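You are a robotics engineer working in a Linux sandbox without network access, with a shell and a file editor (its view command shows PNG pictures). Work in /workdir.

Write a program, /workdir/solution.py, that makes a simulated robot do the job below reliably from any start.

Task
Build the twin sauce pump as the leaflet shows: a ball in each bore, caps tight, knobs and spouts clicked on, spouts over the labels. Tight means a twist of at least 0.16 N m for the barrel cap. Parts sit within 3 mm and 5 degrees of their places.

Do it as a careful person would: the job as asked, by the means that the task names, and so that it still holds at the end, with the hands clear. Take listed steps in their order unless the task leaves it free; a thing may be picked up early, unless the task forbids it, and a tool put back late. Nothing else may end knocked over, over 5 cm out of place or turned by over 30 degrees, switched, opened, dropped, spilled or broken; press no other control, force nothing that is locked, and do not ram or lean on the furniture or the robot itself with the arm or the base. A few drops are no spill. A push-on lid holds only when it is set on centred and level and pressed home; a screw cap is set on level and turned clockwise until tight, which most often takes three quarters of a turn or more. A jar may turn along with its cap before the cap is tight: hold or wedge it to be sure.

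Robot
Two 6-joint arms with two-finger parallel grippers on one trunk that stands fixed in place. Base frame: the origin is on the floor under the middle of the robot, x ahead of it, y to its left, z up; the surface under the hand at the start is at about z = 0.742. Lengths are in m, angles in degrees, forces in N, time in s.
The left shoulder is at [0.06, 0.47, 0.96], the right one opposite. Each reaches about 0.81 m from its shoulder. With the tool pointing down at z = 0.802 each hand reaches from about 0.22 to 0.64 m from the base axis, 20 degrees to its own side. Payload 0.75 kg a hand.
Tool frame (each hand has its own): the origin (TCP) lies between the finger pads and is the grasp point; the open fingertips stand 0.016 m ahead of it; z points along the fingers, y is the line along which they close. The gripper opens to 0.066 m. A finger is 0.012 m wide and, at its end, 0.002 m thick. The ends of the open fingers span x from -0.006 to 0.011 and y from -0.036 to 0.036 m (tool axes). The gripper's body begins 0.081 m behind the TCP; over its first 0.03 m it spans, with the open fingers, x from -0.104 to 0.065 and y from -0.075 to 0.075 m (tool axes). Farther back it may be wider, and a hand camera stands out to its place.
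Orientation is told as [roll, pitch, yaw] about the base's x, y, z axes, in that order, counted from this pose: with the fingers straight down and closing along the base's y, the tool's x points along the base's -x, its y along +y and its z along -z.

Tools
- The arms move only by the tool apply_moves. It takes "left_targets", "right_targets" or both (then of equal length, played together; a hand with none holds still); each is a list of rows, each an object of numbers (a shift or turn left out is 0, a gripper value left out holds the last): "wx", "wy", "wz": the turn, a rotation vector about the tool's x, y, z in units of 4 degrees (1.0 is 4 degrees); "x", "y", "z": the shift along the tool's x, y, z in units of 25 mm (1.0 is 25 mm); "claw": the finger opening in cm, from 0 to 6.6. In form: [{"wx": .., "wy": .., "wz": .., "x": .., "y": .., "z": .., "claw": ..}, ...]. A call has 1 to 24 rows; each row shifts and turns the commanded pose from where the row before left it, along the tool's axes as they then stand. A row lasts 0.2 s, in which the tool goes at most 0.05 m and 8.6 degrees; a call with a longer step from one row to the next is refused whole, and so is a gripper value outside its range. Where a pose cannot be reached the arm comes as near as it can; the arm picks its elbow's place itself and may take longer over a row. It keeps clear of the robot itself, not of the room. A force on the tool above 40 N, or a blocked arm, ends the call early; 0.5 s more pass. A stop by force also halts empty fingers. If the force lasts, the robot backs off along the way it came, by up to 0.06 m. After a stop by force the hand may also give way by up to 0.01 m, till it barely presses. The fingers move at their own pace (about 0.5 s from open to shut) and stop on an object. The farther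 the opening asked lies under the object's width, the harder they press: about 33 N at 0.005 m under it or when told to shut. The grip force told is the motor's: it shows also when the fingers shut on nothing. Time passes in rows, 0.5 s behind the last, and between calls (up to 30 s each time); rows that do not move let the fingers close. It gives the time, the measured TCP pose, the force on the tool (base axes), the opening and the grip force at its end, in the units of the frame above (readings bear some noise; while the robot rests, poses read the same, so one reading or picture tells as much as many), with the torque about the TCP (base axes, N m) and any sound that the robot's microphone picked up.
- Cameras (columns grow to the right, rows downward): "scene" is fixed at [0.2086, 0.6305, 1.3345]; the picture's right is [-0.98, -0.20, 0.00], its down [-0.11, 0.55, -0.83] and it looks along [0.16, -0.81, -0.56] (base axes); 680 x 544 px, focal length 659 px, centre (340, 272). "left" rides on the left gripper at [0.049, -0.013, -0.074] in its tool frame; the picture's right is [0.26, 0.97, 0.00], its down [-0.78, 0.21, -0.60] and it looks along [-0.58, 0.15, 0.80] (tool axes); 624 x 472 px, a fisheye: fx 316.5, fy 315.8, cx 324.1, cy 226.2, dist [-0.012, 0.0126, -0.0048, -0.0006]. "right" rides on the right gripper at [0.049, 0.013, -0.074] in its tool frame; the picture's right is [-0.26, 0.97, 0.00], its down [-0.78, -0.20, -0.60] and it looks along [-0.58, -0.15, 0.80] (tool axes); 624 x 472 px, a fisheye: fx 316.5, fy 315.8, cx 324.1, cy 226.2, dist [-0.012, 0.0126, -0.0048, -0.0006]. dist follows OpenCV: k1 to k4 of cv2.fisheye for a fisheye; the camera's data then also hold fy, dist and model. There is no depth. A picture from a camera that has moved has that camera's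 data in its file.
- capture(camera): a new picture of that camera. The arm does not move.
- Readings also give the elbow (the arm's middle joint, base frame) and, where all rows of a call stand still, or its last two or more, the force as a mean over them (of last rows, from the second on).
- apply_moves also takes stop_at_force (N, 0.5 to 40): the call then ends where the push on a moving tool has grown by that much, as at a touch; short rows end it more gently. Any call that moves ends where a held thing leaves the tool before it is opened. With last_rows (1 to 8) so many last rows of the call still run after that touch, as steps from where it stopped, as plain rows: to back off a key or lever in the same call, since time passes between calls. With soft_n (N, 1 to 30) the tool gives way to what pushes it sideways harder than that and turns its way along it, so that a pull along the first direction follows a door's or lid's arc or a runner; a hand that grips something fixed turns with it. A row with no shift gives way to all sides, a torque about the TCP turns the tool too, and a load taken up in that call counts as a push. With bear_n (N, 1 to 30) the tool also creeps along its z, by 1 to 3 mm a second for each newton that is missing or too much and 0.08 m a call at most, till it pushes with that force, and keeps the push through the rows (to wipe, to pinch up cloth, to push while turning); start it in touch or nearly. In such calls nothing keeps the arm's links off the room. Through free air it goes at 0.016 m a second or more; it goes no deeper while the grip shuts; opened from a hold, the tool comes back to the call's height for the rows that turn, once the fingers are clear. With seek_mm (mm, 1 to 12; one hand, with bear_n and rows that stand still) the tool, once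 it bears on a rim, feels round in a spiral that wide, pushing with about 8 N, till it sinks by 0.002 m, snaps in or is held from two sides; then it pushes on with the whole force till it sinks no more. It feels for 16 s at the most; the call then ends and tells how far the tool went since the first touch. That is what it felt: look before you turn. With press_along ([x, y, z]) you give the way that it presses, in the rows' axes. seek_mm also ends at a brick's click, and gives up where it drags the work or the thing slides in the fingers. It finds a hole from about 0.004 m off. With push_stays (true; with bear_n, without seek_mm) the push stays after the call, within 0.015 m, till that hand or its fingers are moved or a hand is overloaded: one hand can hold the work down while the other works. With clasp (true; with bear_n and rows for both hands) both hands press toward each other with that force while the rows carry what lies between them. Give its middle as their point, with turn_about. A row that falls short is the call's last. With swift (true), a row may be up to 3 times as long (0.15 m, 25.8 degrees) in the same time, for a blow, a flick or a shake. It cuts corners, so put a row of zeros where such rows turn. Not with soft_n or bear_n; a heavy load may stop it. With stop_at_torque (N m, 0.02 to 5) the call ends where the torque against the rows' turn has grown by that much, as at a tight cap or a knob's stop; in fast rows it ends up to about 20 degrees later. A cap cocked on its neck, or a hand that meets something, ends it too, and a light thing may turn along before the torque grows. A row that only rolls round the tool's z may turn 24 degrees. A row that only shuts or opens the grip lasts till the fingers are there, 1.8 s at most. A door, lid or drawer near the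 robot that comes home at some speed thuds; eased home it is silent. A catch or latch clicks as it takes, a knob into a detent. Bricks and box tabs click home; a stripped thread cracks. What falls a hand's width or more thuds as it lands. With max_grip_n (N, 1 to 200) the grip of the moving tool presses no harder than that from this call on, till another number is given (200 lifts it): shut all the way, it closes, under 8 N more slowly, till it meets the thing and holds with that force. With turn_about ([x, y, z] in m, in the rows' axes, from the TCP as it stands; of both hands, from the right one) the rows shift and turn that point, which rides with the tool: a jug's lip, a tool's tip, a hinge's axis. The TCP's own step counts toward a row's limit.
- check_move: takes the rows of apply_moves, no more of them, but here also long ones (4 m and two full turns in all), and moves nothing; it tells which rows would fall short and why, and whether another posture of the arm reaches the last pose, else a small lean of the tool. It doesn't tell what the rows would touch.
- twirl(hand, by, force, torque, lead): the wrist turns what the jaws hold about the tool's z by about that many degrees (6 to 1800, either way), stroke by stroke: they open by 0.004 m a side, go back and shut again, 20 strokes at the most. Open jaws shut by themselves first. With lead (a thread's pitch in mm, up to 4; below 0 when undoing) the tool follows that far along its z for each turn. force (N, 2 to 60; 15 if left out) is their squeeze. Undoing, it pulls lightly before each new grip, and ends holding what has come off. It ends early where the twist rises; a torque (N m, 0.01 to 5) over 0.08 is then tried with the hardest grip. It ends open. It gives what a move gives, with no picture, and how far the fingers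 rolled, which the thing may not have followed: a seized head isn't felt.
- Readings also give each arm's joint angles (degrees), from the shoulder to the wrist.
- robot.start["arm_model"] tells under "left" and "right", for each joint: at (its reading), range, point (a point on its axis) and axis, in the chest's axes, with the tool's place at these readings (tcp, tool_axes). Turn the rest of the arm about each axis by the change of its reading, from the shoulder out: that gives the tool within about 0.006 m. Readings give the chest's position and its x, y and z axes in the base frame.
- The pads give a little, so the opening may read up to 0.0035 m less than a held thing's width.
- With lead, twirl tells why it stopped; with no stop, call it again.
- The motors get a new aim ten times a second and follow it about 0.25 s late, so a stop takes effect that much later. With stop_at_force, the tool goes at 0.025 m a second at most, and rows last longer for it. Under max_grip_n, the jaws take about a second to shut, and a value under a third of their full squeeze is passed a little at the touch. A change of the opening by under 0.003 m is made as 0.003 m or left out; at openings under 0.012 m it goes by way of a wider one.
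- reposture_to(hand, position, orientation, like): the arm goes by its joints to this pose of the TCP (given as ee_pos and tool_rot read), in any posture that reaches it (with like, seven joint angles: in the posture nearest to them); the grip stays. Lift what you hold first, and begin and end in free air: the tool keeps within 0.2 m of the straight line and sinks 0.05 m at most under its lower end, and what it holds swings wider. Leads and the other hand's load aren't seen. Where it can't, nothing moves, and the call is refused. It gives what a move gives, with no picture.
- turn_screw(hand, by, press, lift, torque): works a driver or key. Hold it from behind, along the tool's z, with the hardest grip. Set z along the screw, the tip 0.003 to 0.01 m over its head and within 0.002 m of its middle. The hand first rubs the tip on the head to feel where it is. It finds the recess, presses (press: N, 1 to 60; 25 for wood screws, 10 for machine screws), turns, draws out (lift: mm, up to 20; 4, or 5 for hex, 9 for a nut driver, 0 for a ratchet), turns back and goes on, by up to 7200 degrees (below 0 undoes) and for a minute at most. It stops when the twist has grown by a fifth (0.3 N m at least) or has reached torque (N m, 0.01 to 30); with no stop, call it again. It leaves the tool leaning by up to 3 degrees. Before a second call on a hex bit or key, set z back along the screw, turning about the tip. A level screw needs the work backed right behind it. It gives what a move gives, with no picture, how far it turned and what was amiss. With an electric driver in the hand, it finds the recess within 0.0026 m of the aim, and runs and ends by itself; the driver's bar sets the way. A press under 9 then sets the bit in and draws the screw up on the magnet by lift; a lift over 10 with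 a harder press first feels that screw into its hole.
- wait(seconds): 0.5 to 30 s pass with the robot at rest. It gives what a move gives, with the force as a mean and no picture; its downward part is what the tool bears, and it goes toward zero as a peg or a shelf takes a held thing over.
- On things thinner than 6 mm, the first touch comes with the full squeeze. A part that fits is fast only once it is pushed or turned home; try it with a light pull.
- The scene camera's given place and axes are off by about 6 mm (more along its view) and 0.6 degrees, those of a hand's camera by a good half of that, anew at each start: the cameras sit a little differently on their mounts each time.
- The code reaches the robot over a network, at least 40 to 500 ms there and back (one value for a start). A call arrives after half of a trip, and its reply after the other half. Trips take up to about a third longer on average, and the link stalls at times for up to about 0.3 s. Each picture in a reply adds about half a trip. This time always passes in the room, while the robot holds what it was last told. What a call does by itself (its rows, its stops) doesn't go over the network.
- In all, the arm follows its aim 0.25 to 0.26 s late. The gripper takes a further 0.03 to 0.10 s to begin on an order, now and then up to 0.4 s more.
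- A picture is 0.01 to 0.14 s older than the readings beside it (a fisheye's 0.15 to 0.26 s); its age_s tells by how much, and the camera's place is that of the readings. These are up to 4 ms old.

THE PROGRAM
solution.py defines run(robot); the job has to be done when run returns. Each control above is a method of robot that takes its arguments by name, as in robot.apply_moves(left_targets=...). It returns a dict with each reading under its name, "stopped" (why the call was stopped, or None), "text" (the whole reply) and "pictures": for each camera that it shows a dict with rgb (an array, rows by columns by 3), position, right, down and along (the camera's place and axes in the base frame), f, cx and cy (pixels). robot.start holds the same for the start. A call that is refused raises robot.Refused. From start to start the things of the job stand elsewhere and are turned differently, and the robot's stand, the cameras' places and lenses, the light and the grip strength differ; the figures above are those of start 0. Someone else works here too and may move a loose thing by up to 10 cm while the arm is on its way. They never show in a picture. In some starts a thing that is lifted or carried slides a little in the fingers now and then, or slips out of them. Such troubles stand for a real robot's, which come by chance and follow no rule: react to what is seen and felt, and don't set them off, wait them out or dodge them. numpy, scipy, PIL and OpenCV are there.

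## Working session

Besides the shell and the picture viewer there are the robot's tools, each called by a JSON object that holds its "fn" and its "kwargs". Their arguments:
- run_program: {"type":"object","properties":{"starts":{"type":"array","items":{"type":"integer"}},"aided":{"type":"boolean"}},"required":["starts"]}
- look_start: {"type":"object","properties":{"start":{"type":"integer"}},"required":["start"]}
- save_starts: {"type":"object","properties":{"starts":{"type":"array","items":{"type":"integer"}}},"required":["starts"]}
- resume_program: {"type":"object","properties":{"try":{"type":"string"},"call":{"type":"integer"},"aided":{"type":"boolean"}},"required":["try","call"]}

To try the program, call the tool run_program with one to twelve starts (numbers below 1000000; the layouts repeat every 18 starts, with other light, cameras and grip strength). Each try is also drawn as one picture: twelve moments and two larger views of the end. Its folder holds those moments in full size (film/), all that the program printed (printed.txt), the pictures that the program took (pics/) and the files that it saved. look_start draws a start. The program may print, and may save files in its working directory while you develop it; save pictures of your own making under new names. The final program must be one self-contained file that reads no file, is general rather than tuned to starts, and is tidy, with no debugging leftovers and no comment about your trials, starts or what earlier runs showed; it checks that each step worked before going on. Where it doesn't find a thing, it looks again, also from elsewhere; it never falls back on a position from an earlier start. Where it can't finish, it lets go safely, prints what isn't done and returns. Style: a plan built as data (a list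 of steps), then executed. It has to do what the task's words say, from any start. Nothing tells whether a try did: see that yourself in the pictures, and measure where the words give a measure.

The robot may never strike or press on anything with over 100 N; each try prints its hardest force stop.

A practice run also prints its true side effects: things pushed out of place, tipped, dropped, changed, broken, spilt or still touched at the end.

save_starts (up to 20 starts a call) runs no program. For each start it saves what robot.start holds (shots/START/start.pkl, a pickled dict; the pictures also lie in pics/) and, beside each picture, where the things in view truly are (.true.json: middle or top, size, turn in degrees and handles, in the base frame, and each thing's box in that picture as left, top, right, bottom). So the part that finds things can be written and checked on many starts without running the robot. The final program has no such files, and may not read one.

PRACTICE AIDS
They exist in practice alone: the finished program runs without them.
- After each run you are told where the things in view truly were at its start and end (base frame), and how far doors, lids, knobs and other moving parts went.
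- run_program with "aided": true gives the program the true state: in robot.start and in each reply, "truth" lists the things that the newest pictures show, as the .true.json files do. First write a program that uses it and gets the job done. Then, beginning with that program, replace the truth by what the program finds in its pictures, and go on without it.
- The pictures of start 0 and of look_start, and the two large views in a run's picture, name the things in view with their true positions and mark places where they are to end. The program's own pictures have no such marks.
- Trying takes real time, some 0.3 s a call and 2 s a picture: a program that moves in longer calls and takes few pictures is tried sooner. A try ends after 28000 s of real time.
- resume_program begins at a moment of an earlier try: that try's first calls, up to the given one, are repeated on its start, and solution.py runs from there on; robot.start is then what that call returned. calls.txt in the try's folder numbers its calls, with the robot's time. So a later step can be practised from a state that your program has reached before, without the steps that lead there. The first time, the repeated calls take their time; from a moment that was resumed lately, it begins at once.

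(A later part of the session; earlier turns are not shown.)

View /workdir/tmp/a.png

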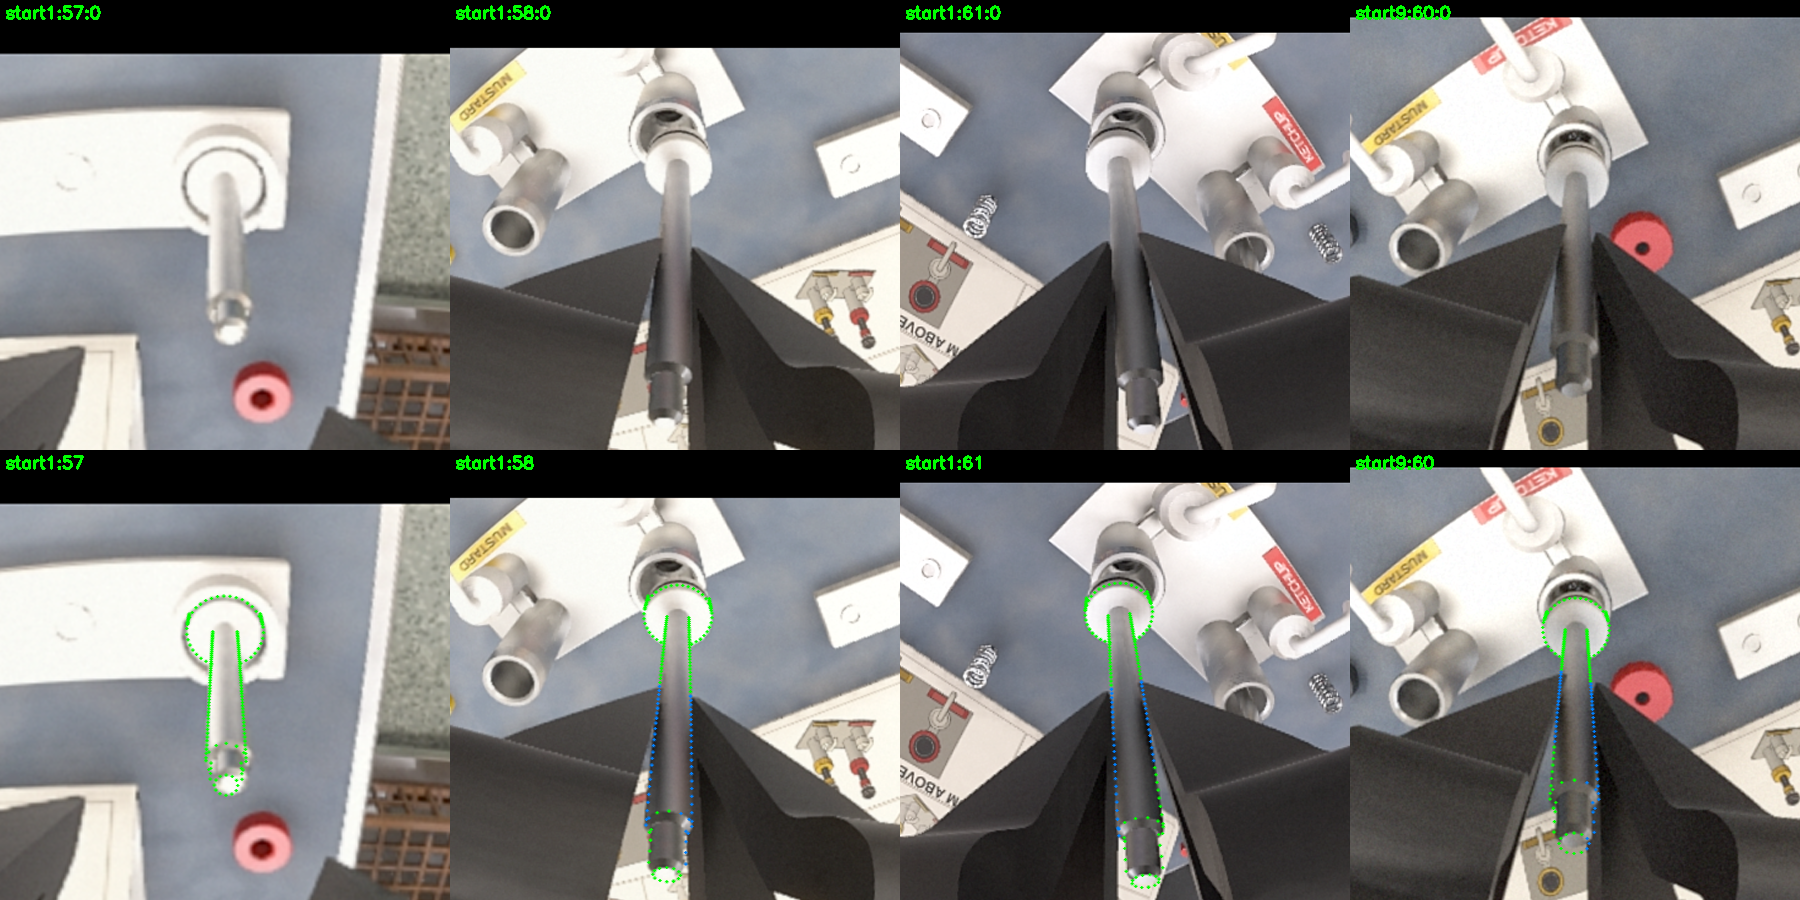

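```bash
cd /workdir && wc -l src/*.py dev/hook.py build.py && cat src/a_geometry.py src/b_shapes.py src/c_models.py
```

```text
   91 src/a_geometry.py
  110 src/b_shapes.py
   91 src/c_models.py
  225 src/d_vision.py
   91 src/d_z_search.py
  267 src/e_arm.py
   79 src/f_room.py
  220 src/g_grips.py
  238 src/h_station.py
  376 src/i_builder.py
   61 src/j_plan.py
  100 dev/hook.py
   11 build.py
 1960 total
"""Builds the twin sauce pump with two soft arms and their hand cameras.

All work is planned in the station frame: its origin lies on the mat under the middle of the pump's
plate, x points from the labels to the barrels and y to the ketchup side. Each arm is calibrated
against the pump by its own camera. Lengths are in m, angles in radians unless they are named.
"""
from dataclasses import dataclass, replace
from functools import cached_property

import cv2
import numpy as np
from scipy.optimize import least_squares
from scipy.spatial.transform import Rotation

MM = 0.001
DEG = np.pi / 180
X, Y, Z = np.eye(3)


class Trouble(Exception):
    """A step did not go as planned."""


# ---------------------------------------------------------------------------------------------
# Poses (4 x 4 matrices)
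# ---------------------------------------------------------------------------------------------

def unit(v):
    return v / (np.linalg.norm(v, axis=-1, keepdims=True) + 1e-12)


def turn(vector):
    """The rotation matrix of a rotation vector."""
    return cv2.Rodrigues(np.asarray(vector, float))[0]


def pose(place=(0, 0, 0), axes=np.eye(3)):
    frame = np.eye(4)
    frame[:3, :3], frame[:3, 3] = axes, place
    return frame


def spun(vector):
    return pose(axes=turn(vector))


def inverse(frame):
    return pose(-frame[:3, :3].T @ frame[:3, 3], frame[:3, :3].T)


def placed(frame, points):
    return np.asarray(points, float) @ frame[:3, :3].T + frame[:3, 3]


def nudge(step):
    """The pose of a shift and a rotation vector."""
    return pose(step[:3], turn(step[3:]))


def between(start, end):
    """The step for which start @ nudge(step) is end."""
    change = inverse(start) @ end
    return np.r_[change[:3, 3], Rotation.from_matrix(change[:3, :3]).as_rotvec()]


def raised(frame, height):
    return pose(height * Z) @ frame


def angle(a, b):
    return np.arccos(np.clip(unit(a) @ unit(b), -1, 1))


def wrapped(angles):
    return (angles + np.pi) % (2 * np.pi) - np.pi


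def aligning(a, b):
    """The smallest rotation that takes direction a to direction b."""
    return turn(unit(np.cross(a, b)) * angle(a, b))


def levelled(frame, point=np.zeros(3)):
    """The pose turned upright about one of its points."""
    return pose(placed(frame, point), aligning(frame[:3, 2], Z) @ frame[:3, :3]) @ pose(-point)


def pointing(place, heading, lean=0.0, roll=0.0):
    """A tool pose: fingers down, leaning toward the heading, rolled about their own length."""
    return pose(place, turn(heading * Z) @ turn((np.pi - lean) * Y) @ turn(roll * Z))


# ---------------------------------------------------------------------------------------------
# Shapes
# ---------------------------------------------------------------------------------------------

def along(a, b, spacing):
    count = max(2, int(np.linalg.norm(b - a) / spacing))
    shares = (np.arange(count) + 0.5) / count
    return a + shares[:, None] * (b - a), np.tile(unit(b - a), (count, 1))


def around(centre, axis, radius, spacing):
    u = unit(np.cross(axis, X if abs(axis[0]) < 0.9 else Y))
    v = np.cross(axis, u)
    angles = np.linspace(0, 2 * np.pi, max(12, int(2 * np.pi * radius / spacing)), endpoint=False)
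    cos, sin = np.cos(angles)[:, None], np.sin(angles)[:, None]
    return centre + radius * (cos * u + sin * v), cos * v - sin * u


class Shape:
    """The edges and solids of a thing in its own frame, given in mm.

    rings: level circles (x, y, z, radius); lines: pairs of ends; tubes: solid cylinders (end, end,
    radius); cores: cylinders that hide what is behind them but show no edge.
    """

    def __init__(self, rings=(), lines=(), tubes=(), cores=(), spacing=2.0):
        self.spacing = spacing * MM
        self.edges = [around(np.array(ring[:3]) * MM, Z, ring[3] * MM, self.spacing) for ring in rings]
        self.edges += [along(np.array(a) * MM, np.array(b) * MM, self.spacing) for a, b in lines]
        self.tubes = [(np.array(a) * MM, np.array(b) * MM, r * MM) for a, b, r in tubes]
        self.solids = self.tubes + [(np.array(a) * MM, np.array(b) * MM, r * MM) for a, b, r in cores]
        self.skin = np.vstack([around(centre, unit(b - a), radius, 8 * MM)[0] for a, b, radius in self.solids
                               for centre in np.linspace(a, b, int(np.linalg.norm(b - a) / 0.015) + 2)])
        self.middle = (self.skin.min(0) + self.skin.max(0)) / 2
        self.span = np.linalg.norm(self.skin - self.middle, axis=1).max()

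    def outline(self, eye):
        """Points on the edges seen from the eye, and the edges' directions there."""
        edges = list(self.edges)
        for a, b, radius in self.tubes:
            axis = unit(b - a)
            offset = eye - a - axis * ((eye - a) @ axis)
            cos = radius / np.linalg.norm(offset)
            if cos < 0.95:
                for side in (-1, 1):
                    out = cos * unit(offset) + side * np.sqrt(1 - cos ** 2) * np.cross(axis, unit(offset))
                    edges.append(along(a + radius * out, b + radius * out, self.spacing))
        points, tangents = (np.vstack(column) for column in zip(*edges))
        seen = ~self.hides(points, eye, -0.5 * MM)
        return points[seen], tangents[seen]

    def patches(self, eye):
        """Points that are seen on the thing, and points that are seen just beside it."""
        sight = unit(self.middle - eye)
        u = unit(np.cross(sight, [0.6, 0.8, 0]))
        ticks = np.linspace(-1, 1, 19) * (self.span + 5 * MM)
        points = self.middle + (ticks[:, None, None] * u + ticks[:, None] * np.cross(sight, u)).reshape(-1, 3)
        behind = eye + 2 * (points - eye)
        on, fringe, near = (self.hides(behind, eye, margin * MM) for margin in (-0.5, 1, 5))
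        return points[on], points[near & ~fringe]

    def posts(self, frame):
        """Upright cylinders (x, y, radius, top) that cover the thing."""
        posts = []
        for a, b, radius in self.solids:
            a, b = placed(frame, [a, b])
            slant = np.hypot(*(b - a)[:2])
            rise = radius * slant / np.linalg.norm(b - a)
            centres = np.linspace(a, b, int(slant / radius) + 2) if slant > 2 * MM else [max(a, b, key=lambda c: c[2])]
            posts += [(*centre[:2], radius, centre[2] + rise) for centre in centres]
        return posts

    def gap(self, points):
        """About how near these points come to the thing."""
        gaps = []
        for a, b, radius in self.solids:
            offsets, axis = points - (a + b) / 2, unit(b - a)
            heights = offsets @ axis
            sideways = np.linalg.norm(offsets - heights[:, None] * axis, axis=1) - radius
            gaps.append(np.maximum(sideways, np.abs(heights) - np.linalg.norm(b - a) / 2).min())
        return min(gaps)

    def hides(self, points, eye, margin):
        """Which of the points lie behind a solid that is grown by the margin."""
        hidden = np.zeros(len(points), bool)
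        sight = eye - points
        for a, b, radius in self.solids:
            axis, length = unit(b - a), np.linalg.norm(b - a)
            height, climb = (points - a) @ axis, sight @ axis + 1e-12
            start, run = points - a - height[:, None] * axis, sight - climb[:, None] * axis
            square, mixed = (run ** 2).sum(1) + 1e-12, (start * run).sum(1)
            root = mixed ** 2 - square * ((start ** 2).sum(1) - (radius + margin) ** 2)
            half = np.sqrt(np.maximum(root, 0))
            low, high = (-margin - height) / climb, (length + margin - height) / climb
            enter = np.maximum(np.maximum((-mixed - half) / square, np.minimum(low, high)), 0)
            leave = np.minimum(np.minimum((-mixed + half) / square, np.maximum(low, high)), 1)
            hidden |= (root > 0) & (leave > enter)
        return hidden


def post(bottom, top, radius, x=0, y=0):
    return (x, y, bottom), (x, y, top), radius


def rectangle(x0, x1, y0, y1, z):
    corners = [(x0, y0, z), (x1, y0, z), (x1, y1, z), (x0, y1, z)]
    return list(zip(corners, corners[1:] + corners[:1]))


TABLE_HEIGHT = 0.742
PLATE_TOP = 5.0
BARREL_X, OUTLET_X, SIDE_Y = 25.0, -21.1, 50.0
BARREL_TOP, OUTLET_TOP = 85.4, 49.2
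LABEL = (-54.8, -40.0, 15.9, 84.1, 5.7)
LEAFLET_FOOT, LEAFLET_LEAN, LEAFLET_WIDTH, LEAFLET_TOP = 0.187, 30 * DEG, 0.42, 0.262


def pump_shape():
    rings, tubes, cores = [], [], []
    lines = rectangle(-54.6, 54.6, -89.4, 89.4, PLATE_TOP)
    for side in (-1, 1):
        y = side * SIDE_Y
        lines += rectangle(*LABEL[:2], side * LABEL[2], side * LABEL[3], LABEL[4])
        rings += [(BARREL_X, y, z, r) for z, r in ((PLATE_TOP, 17.8), (BARREL_TOP, 17.3), (BARREL_TOP - 1.7, 12.8))]
        rings += [(OUTLET_X, y, z, r) for z, r in ((PLATE_TOP, 15.4), (OUTLET_TOP - 0.5, 12), (OUTLET_TOP - 0.9, 8.3))]
        tubes += [post(PLATE_TOP, BARREL_TOP - 1.5, 17.8, BARREL_X, y), post(PLATE_TOP, 34, 15.4, OUTLET_X, y),
                  post(37, OUTLET_TOP - 1, 12, OUTLET_X, y)]
        cores.append(post(33, 38, 12, OUTLET_X, y))
    return Shape(rings, lines, tubes, cores=cores, spacing=3.5)


PUMP = pump_shape()


@dataclass(frozen=True, eq=False)
class Kind:
    """A kind of part. Its frame has the origin under its middle and z up, as it is built in."""
    name: str
    look: str           # what tells it from the table: red, yellow, light, dark or shiny
    shape: Shape
    width: float        # between the jaws
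    height: float
    grip: float         # where the pads hold it, above its foot
    squeeze: float      # N
    ups: tuple          # the directions in its frame that may point up where it lies

    def grounded(self, frame):
        """The pose raised or lowered so that the part touches the mat."""
        return raised(frame, -min(frame[2, 3], placed(frame, self.shape.skin)[:, 2].min()))

    @cached_property
    def rests(self):
        """The poses in which it may lie, with its middle over the origin."""
        poses = []
        for up in self.ups:
            rest = self.grounded(pose(axes=aligning(np.array(up, float), Z)) @ pose(-self.shape.middle))
            alike = self is not SPOUT and not any(up[:2])
            poses += [spun(heading * Z) @ rest for heading in ([0] if alike else np.arange(0, 360, 15) * DEG)]
        return poses


def kind(name, look, shape, width, height, grip, squeeze, lying=()):
    return Kind(name, look, shape, width * MM, height * MM, grip * MM, squeeze, ((0, 0, 1), *lying))


CAP_SHAPE = Shape([(0, 0, 17, 21.8), (0, 0, 0, 22.9), (0, 0, 17, 5.5)], tubes=[post(0, 14, 22.9)], cores=[post(14, 17, 21.8)])
COLLAR_SHAPE = Shape([(0, 0, 11.5, 12.3), (0, 0, 0.3, 12.3), (0, 0, 12, 5.2)], tubes=[post(0, 11.8, 12.3)], spacing=1.5)
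KNOB_SHAPE = Shape([(0, 0, 25, 12.95), (0, 0, 20.9, 16.85), (0, 0, 9.5, 16.85)], tubes=[post(9.5, 20.9, 16.85)],
                   cores=[post(20.9, 25, 12.95), post(0, 9.5, 9)])
SPOUT_SHAPE = Shape([(0, 0, 0, 16), (0, 0, 0, 12.7), (0, 0, 19.1, 16)],
                    tubes=[post(0, 19.1, 16), ((-3, 0, 33.5), (-33, 0, 37.3), 4.5), ((-36.9, 0, 35.1), (-41.3, 0, 27), 4.5)],
                    cores=[post(19.1, 23, 11), post(23, 33, 4.5), ((-33, 0, 37.3), (-36.9, 0, 35.1), 4.5)])
PLUNGER_SHAPE = Shape([(0, 0, 16, 12.5), (0, 0, 112, 4), (0, 0, 122, 2.2)],
                      tubes=[post(0, 16, 12.5), post(16, 112, 4), post(112, 121, 3)])

# Of a ball, only the side that mirrors the room stands out; the rest mirrors the mat.
BALL = kind("ball", "shiny", Shape([(0, 0, 10.3, 5.8)], cores=[post(6.8, 13.8, 5.8)]), 14, 14, 7.5, 15)
SPOUT = kind("spout", "light", SPOUT_SHAPE, 32, 43, 13, 200, [(-0.1, 0.77, -0.63), (-0.1, -0.77, -0.63)])
PLUNGER = kind("plunger", "light", PLUNGER_SHAPE, 8, 122, 78, 200)
CAPS = {colour: kind(f"{colour} cap", colour, CAP_SHAPE, 46, 17, 8, 200) for colour in ("red", "yellow")}
SPRING = kind("spring", "shiny", Shape([(0, 0, 36, 9)], tubes=[post(0, 36, 9)]), 18, 36, 22, 12)
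COLLARS = {colour: kind(f"{colour} collar", colour, COLLAR_SHAPE, 24.6, 12, 6.5, 20) for colour in ("red", "yellow")}
KNOB = kind("knob", "dark", KNOB_SHAPE, 33.7, 25, 14, 200)

# The finger on the tool's +y side with the jaws shut: edges that its camera sees sharply, and the
# corners of its tip, shank and root.
FINGER_EDGES = [((5.5, -0.05, 15.65), (-0.5, -0.05, 15.6)), ((-2.3, 0.16, 13.5), (-24.1, 6.24, -46.9)),
                ((0.05, 2.39, -7.2), (-15.8, 6.81, -51.1)), ((8.6, 2.44, 14.1), (15.8, 18.83, -22.3))]
FINGER_TIP = [(-1.6, 0, 15.6), (8.3, 0, 15.6), (-1.6, 1.8, 15.6), (8.3, 1.8, 15.6)]
FINGER_SHANK = [(-17.8, 4.5, -29.5), (19, 4.5, -29.5), (-17.8, 18, -29.5), (17.2, 22.1, -29.5)]
FINGER_ROOT = [(-27, 7, -55), (29, 7, -55), (-27, 27, -55), (29, 28, -55), (25, 27, -40), (25, 5.5, -40),
               (-25, 7, -81), (24, 7, -81), (-25, 28, -81), (24, 28, -81)]
PAD = np.array([3.3, 0, 15.6]) * MM
HOLD = PAD - 3.5 * MM * Z
WIDEST = 66 * MM


def finger(points, opening, side):
    return (np.array(points) * MM + opening / 2 * Y) * [1, side, 1]
```

```bash
cd /workdir && cat src/d_vision.py
```

```text
# ---------------------------------------------------------------------------------------------
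# Pictures and the fitting of shapes to them
# ---------------------------------------------------------------------------------------------

class View:
    """A picture of a hand's fisheye camera, with the camera's pose in the station frame."""

    def __init__(self, picture, tool, mount, opening, joints=None):
        self.picture, self.joints = picture, joints
        self.rgb = np.ascontiguousarray(picture["rgb"])
        self.focal = np.array([picture["f"], picture["fy"]])
        self.centre = np.array([picture["cx"], picture["cy"]])
        self.lens = np.r_[np.asarray(picture["dist"])[::-1], 1]
        self.opening = opening
        self.locate(tool, mount)

    def locate(self, tool, mount):
        self.tool, self.camera = tool, tool @ mount
        self.eye = self.camera[:3, 3]
        clear = np.zeros(self.rgb.shape[:2], np.uint8)
        cv2.circle(clear, tuple(int(c) for c in self.centre), int(0.98 * self.focal[0]), 1, -1)
        for side in (-1, 1):
            for corners in (FINGER_TIP + FINGER_SHANK, FINGER_SHANK + FINGER_ROOT):
                corners = finger(corners, self.opening, side)
                self.paint(clear, placed(tool, corners), 0)
        self.clear = cv2.erode(clear, np.ones((7, 7)), borderValue=0) > 0

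    @cached_property
    def smooth(self):
        return blurred(self.rgb.astype(np.float32) / 255, 0.8)

    @cached_property
    def grain(self):
        """The edges as vectors at twice their angle, spread over about 1.5 mm."""
        across, down = (cv2.Sobel(np.sqrt(self.smooth + 0.02), -1, *order) / 8 for order in ((1, 0), (0, 1)))
        field = np.dstack([(across ** 2 - down ** 2).sum(2), (2 * across * down).sum(2)])
        field /= (across ** 2 + down ** 2).sum(2, keepdims=True) + 0.012 ** 2
        spread = np.clip(1.3 * MM * self.focal[0] / self.eye[2], 1, 3)
        return blurred(field, spread) * np.float32(np.hypot(1, spread / 2))

    @cached_property
    def looks(self):
        """For each look of a part, how much each pixel has it."""
        red, yellow = colours(self.rgb)
        grey = self.smooth.mean(2)
        small = cv2.resize(self.rgb, None, fx=0.25, fy=0.25, interpolation=cv2.INTER_AREA).mean(2).astype(np.uint8)
        reach = int(np.clip(0.012 * self.focal[0] / self.eye[2], 8, 30))
        ground = cv2.resize(cv2.medianBlur(small, 2 * reach + 1), grey.shape[::-1]).astype(np.float32) / 255 + 0.02
        plain = ~(red | yellow)
        glare = self.smooth[..., :2].min(2) > 0.92
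        pale = np.clip(0.35 + 4 * (self.smooth[..., 1] - self.smooth[..., 2]), 0, 1)
        detail = np.abs(grey - cv2.medianBlur(grey, 5)) + 0.5 * np.abs(grey - blurred(grey, 1.5))
        looks = {"red": red, "yellow": np.maximum(yellow, glare * pale),
                 "light": plain * np.clip((grey / ground - 1.1) / 0.4, 0, 1),
                 "dark": plain * np.clip((0.95 - grey / ground) / 0.25, 0, 1),
                 "shiny": np.clip((blurred(detail, 1.2) / np.sqrt(ground) - 0.008) / 0.03, 0, 1)}
        return {name: blurred(look.astype(np.float32), 0.8) for name, look in looks.items()}

    def paint(self, mask, corners, value):
        """Fills the picture of the convex body with these corners."""
        shares = np.linspace(0, 1, 9)[:, None, None, None]
        pixels = self.project(shares * corners[:, None] + (1 - shares) * corners[None]).reshape(-1, 2)
        cv2.fillConvexPoly(mask, cv2.convexHull(np.round(pixels).astype(np.int32)), value)

    def project(self, points):
        local = (np.asarray(points) - self.eye) @ self.camera[:3, :3]
        radius = np.hypot(local[..., 0], local[..., 1]) + 1e-12
        off_axis = np.minimum(np.arctan2(radius, local[..., 2]), 1.5)
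        bent = off_axis * np.polyval(self.lens, off_axis ** 2)
        return local[..., :2] * (bent / radius)[..., None] * self.focal + self.centre

    def rays(self, pixels):
        flat = (np.asarray(pixels, float) - self.centre) / self.focal
        bent = np.linalg.norm(flat, axis=-1, keepdims=True)
        off_axis = bent
        for _ in range(4):
            off_axis = bent / np.polyval(self.lens, off_axis ** 2)
        return np.concatenate([unit(flat) * np.sin(off_axis), np.cos(off_axis)], -1) @ self.camera[:3, :3].T

    def shows(self, pixels):
        """Which pixels lie in the picture and beside the fingers."""
        height, width = self.clear.shape
        index = np.clip(np.round(pixels).astype(int), 0, [width - 1, height - 1])
        return self.clear[index[..., 1], index[..., 0]]

    def edges(self, pixels, normals, reach):
        """How far along each normal the nearest strong edge lies (pixels), and its strength."""
        steps = np.arange(-reach - 1, reach + 1.01, 0.5)
        line = pixels[:, None] + steps[:, None] * normals[:, None]
        sideways = (normals[:, ::-1] * [-1, 1])[:, None]
        profile = sum(sample(self.smooth, line + shift * sideways) for shift in (-1.5, 0, 1.5)) / 3
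        slope = np.linalg.norm(profile[:, 2:] - profile[:, :-2], axis=2)
        slope /= np.sqrt(profile[:, 1:-1].mean(2) + 0.05)
        inner = slope[:, 1:-1]
        peaks = (inner >= slope[:, :-2]) & (inner > slope[:, 2:])
        merit = np.sqrt(inner) * peaks * np.exp(-(steps[2:-2] / reach) ** 2)
        best, rows = merit.argmax(1), np.arange(len(pixels))
        before, top, after = (slope[rows, best + k] for k in range(3))
        offset = steps[best + 2] + 0.25 * (before - after) / np.minimum(before - 2 * top + after, -1e-9)
        return np.clip(offset, -reach, reach), top * peaks[rows, best]


def blurred(image, spread):
    return cv2.GaussianBlur(image, (0, 0), spread)


def sample(image, pixels):
    pixels = pixels.astype(np.float32)
    return cv2.remap(image, pixels[..., 0], pixels[..., 1], cv2.INTER_LINEAR, borderMode=cv2.BORDER_REPLICATE)


@dataclass
class Fit:
    pose: np.ndarray
    firmness: np.ndarray    # the inverse covariance of a step from the pose
    match: float            # the share of the visible outline that lies on an edge
    count: int              # how many points of the outline are visible


def visible_outline(shape, frame, view, others):
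    points, tangents = shape.outline(placed(inverse(frame), view.eye))
    world = placed(frame, points)
    seen = view.shows(view.project(world))
    for other, place in others:
        back = inverse(place)
        seen &= ~other.hides(placed(back, world), placed(back, view.eye), 0.7 * MM)
    return points[seen], tangents[seen]


def edge_errors(view, frame, points, tangents, reach):
    """The edges' offsets in pixels, their weights, and the offsets' change with a step of the pose."""
    world = placed(frame, points)
    pixels = view.project(world)
    slopes = np.stack([view.project(world + 1e-5 * axis) - pixels for axis in frame[:3, :3].T], -1) / 1e-5
    normals = unit(np.einsum("nij,nj->ni", slopes, tangents))[:, ::-1] * [-1, 1]
    offsets, strength = view.edges(pixels, normals, reach)
    pull = np.einsum("ni,nij->nj", normals, slopes)
    return offsets, np.clip((strength - 0.015) / 0.07, 0, 1), np.hstack([pull, np.cross(points, pull)])


def fit_outline(outline, guess, views, spread, reaches):
    """Moves the guess till the outline lies on edges. The spread says how far it is likely off."""
    steps = np.diag(spread) if np.ndim(spread) == 1 else spread
    frame, prior = guess, np.linalg.inv(steps @ steps.T)
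    firmness, match, count = prior, 0.0, 0
    for reach in reaches:
        visible = [(view, *outline(frame, view)) for view in views]
        found = [edge_errors(view, frame, points, tangents, reach) for view, points, tangents in visible if len(points)]
        if not found:
            return Fit(frame, prior, 0.0, 0)
        offsets, trust, slopes = (np.concatenate(column) for column in zip(*found))
        drift, step, scale = between(guess, frame), np.zeros(6), max(reach / 5, 0.45)
        for widen in (3, 2, 1, 1, 1):
            weights = trust / (1 + ((offsets - slopes @ step) / (scale * widen)) ** 2) / (2 * scale) ** 2
            firmness = prior + slopes.T @ (weights[:, None] * slopes)
            step = np.linalg.solve(firmness, slopes.T @ (weights * offsets) - prior @ drift)
        frame = frame @ nudge(step)
        match, count = np.mean((np.abs(offsets - slopes @ step) < 0.8) & (trust > 0.1)), len(offsets)
    return Fit(frame, firmness, match, count)


def fit_shape(shape, guess, views, spread, reaches=(6, 4, 3, 2), others=()):
    return fit_outline(lambda frame, view: visible_outline(shape, frame, view, others), guess, views, spread, reaches)


def spread_of(shift_mm, turn_degrees):
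    return np.r_[np.broadcast_to(shift_mm, 3) * MM, np.broadcast_to(turn_degrees, 3) * DEG]


def spread_about(frame, pivot, spread):
    """A spread that is given along and about the axes of a pivot, as steps of the frame."""
    pivot = inverse(frame) @ pivot
    axes = pivot[:3, :3]
    return np.block([[axes, np.cross(pivot[:3, 3], axes.T).T], [0 * axes, axes]]) * spread


def fit_fingers(pictures, mount):
    """Finds the open fingers, which stay in place in pictures taken from different poses."""
    blend = np.mean([picture["rgb"] for picture in pictures], axis=0).astype(np.uint8)
    view = View({**pictures[0], "rgb": blend}, pose(), mount, WIDEST)
    edges = [along(*finger(edge, WIDEST, side), 2 * MM) for edge in FINGER_EDGES for side in (-1, 1)]
    points, tangents = (np.vstack(column) for column in zip(*edges))
    grey = blurred(np.sqrt(view.smooth.mean(2)), 1.5)
    slope = np.dstack([cv2.Sobel(grey, -1, 1, 0), cv2.Sobel(grey, -1, 0, 1)])
    normals = unit(view.project(points + MM * tangents) - view.project(points))[:, ::-1] * [-1, 1]
    steps = np.arange(-11, 11.1, 1) * MM
    shifts = np.stack(np.meshgrid(steps, steps, steps), -1).reshape(-1, 3)
    merits = np.sqrt(np.abs((sample(slope, view.project(points + shifts[:, None])) * normals).sum(2))).mean(1)
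    fits = [fit_outline(lambda frame, view: (points, tangents), pose(shift), [view], spread_of(5, 0.4), (6, 4, 3, 2, 2))
            for shift in shifts[np.argsort(-merits)[:12]]]
    return max(fits, key=lambda fit: fit.match)


def colours(rgb):
    """Masks of the red and of the yellow pixels."""
    hue, saturation, value = np.moveaxis(cv2.cvtColor(rgb, cv2.COLOR_RGB2HSV), -1, 0)
    red = ((hue < 9) | (hue > 168)) & (saturation > 85) & (value > 60)
    yellow = (hue > 15) & (hue < 36) & (saturation > 85) & (value > 80)
    return red, yellow


def find_labels(view, centre, span, headings):
    """Searches round the centre for the pump's two labels; gives a merit and the pump's pose."""
    masks = [cv2.morphologyEx(mask.astype(np.uint8), cv2.MORPH_CLOSE, np.ones((5, 5))).astype(np.float32)
             for mask in colours(view.rgb)]
    cell = 2 * MM
    x, y = np.meshgrid(np.arange(-7, 8) * cell, np.arange(-48, 49) * cell, indexing="ij")
    inside = (np.abs(x) < 7.4 * MM) & (np.abs(y) > LABEL[2] * MM) & (np.abs(y) < LABEL[3] * MM)
    patterns = [(np.where(inside, 1, -0.7) * (side * y > 0) / inside.sum() * 2).astype(np.float32) for side in (1, -1)]
    xs, ys = np.arange(-span, span, cell), np.arange(-span - 0.1, span + 0.1, cell)
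    grid = np.stack(np.meshgrid(xs, ys, [0], indexing="ij"), -1)[:, :, 0]
    best = (0, None)
    for heading in headings:
        for height in (-12 * MM, 0, 12 * MM):
            plane = pose(centre + height * Z, turn(heading * Z))
            pixels = view.project(placed(plane, grid))
            red, yellow = (np.maximum(cv2.matchTemplate(sample(mask, pixels) * view.shows(pixels), pattern, cv2.TM_CCORR), 0)
                           for mask, pattern in zip(masks, patterns))
            merit = np.sqrt(red * yellow)
            i, j = np.unravel_index(merit.argmax(), merit.shape)
            if merit[i, j] > best[0]:
                middle = np.array([(LABEL[0] + LABEL[1]) / 2, 0, LABEL[4]]) * MM
                best = (merit[i, j], plane @ pose(grid[i + 7, j + 48] - middle))
    return best
```

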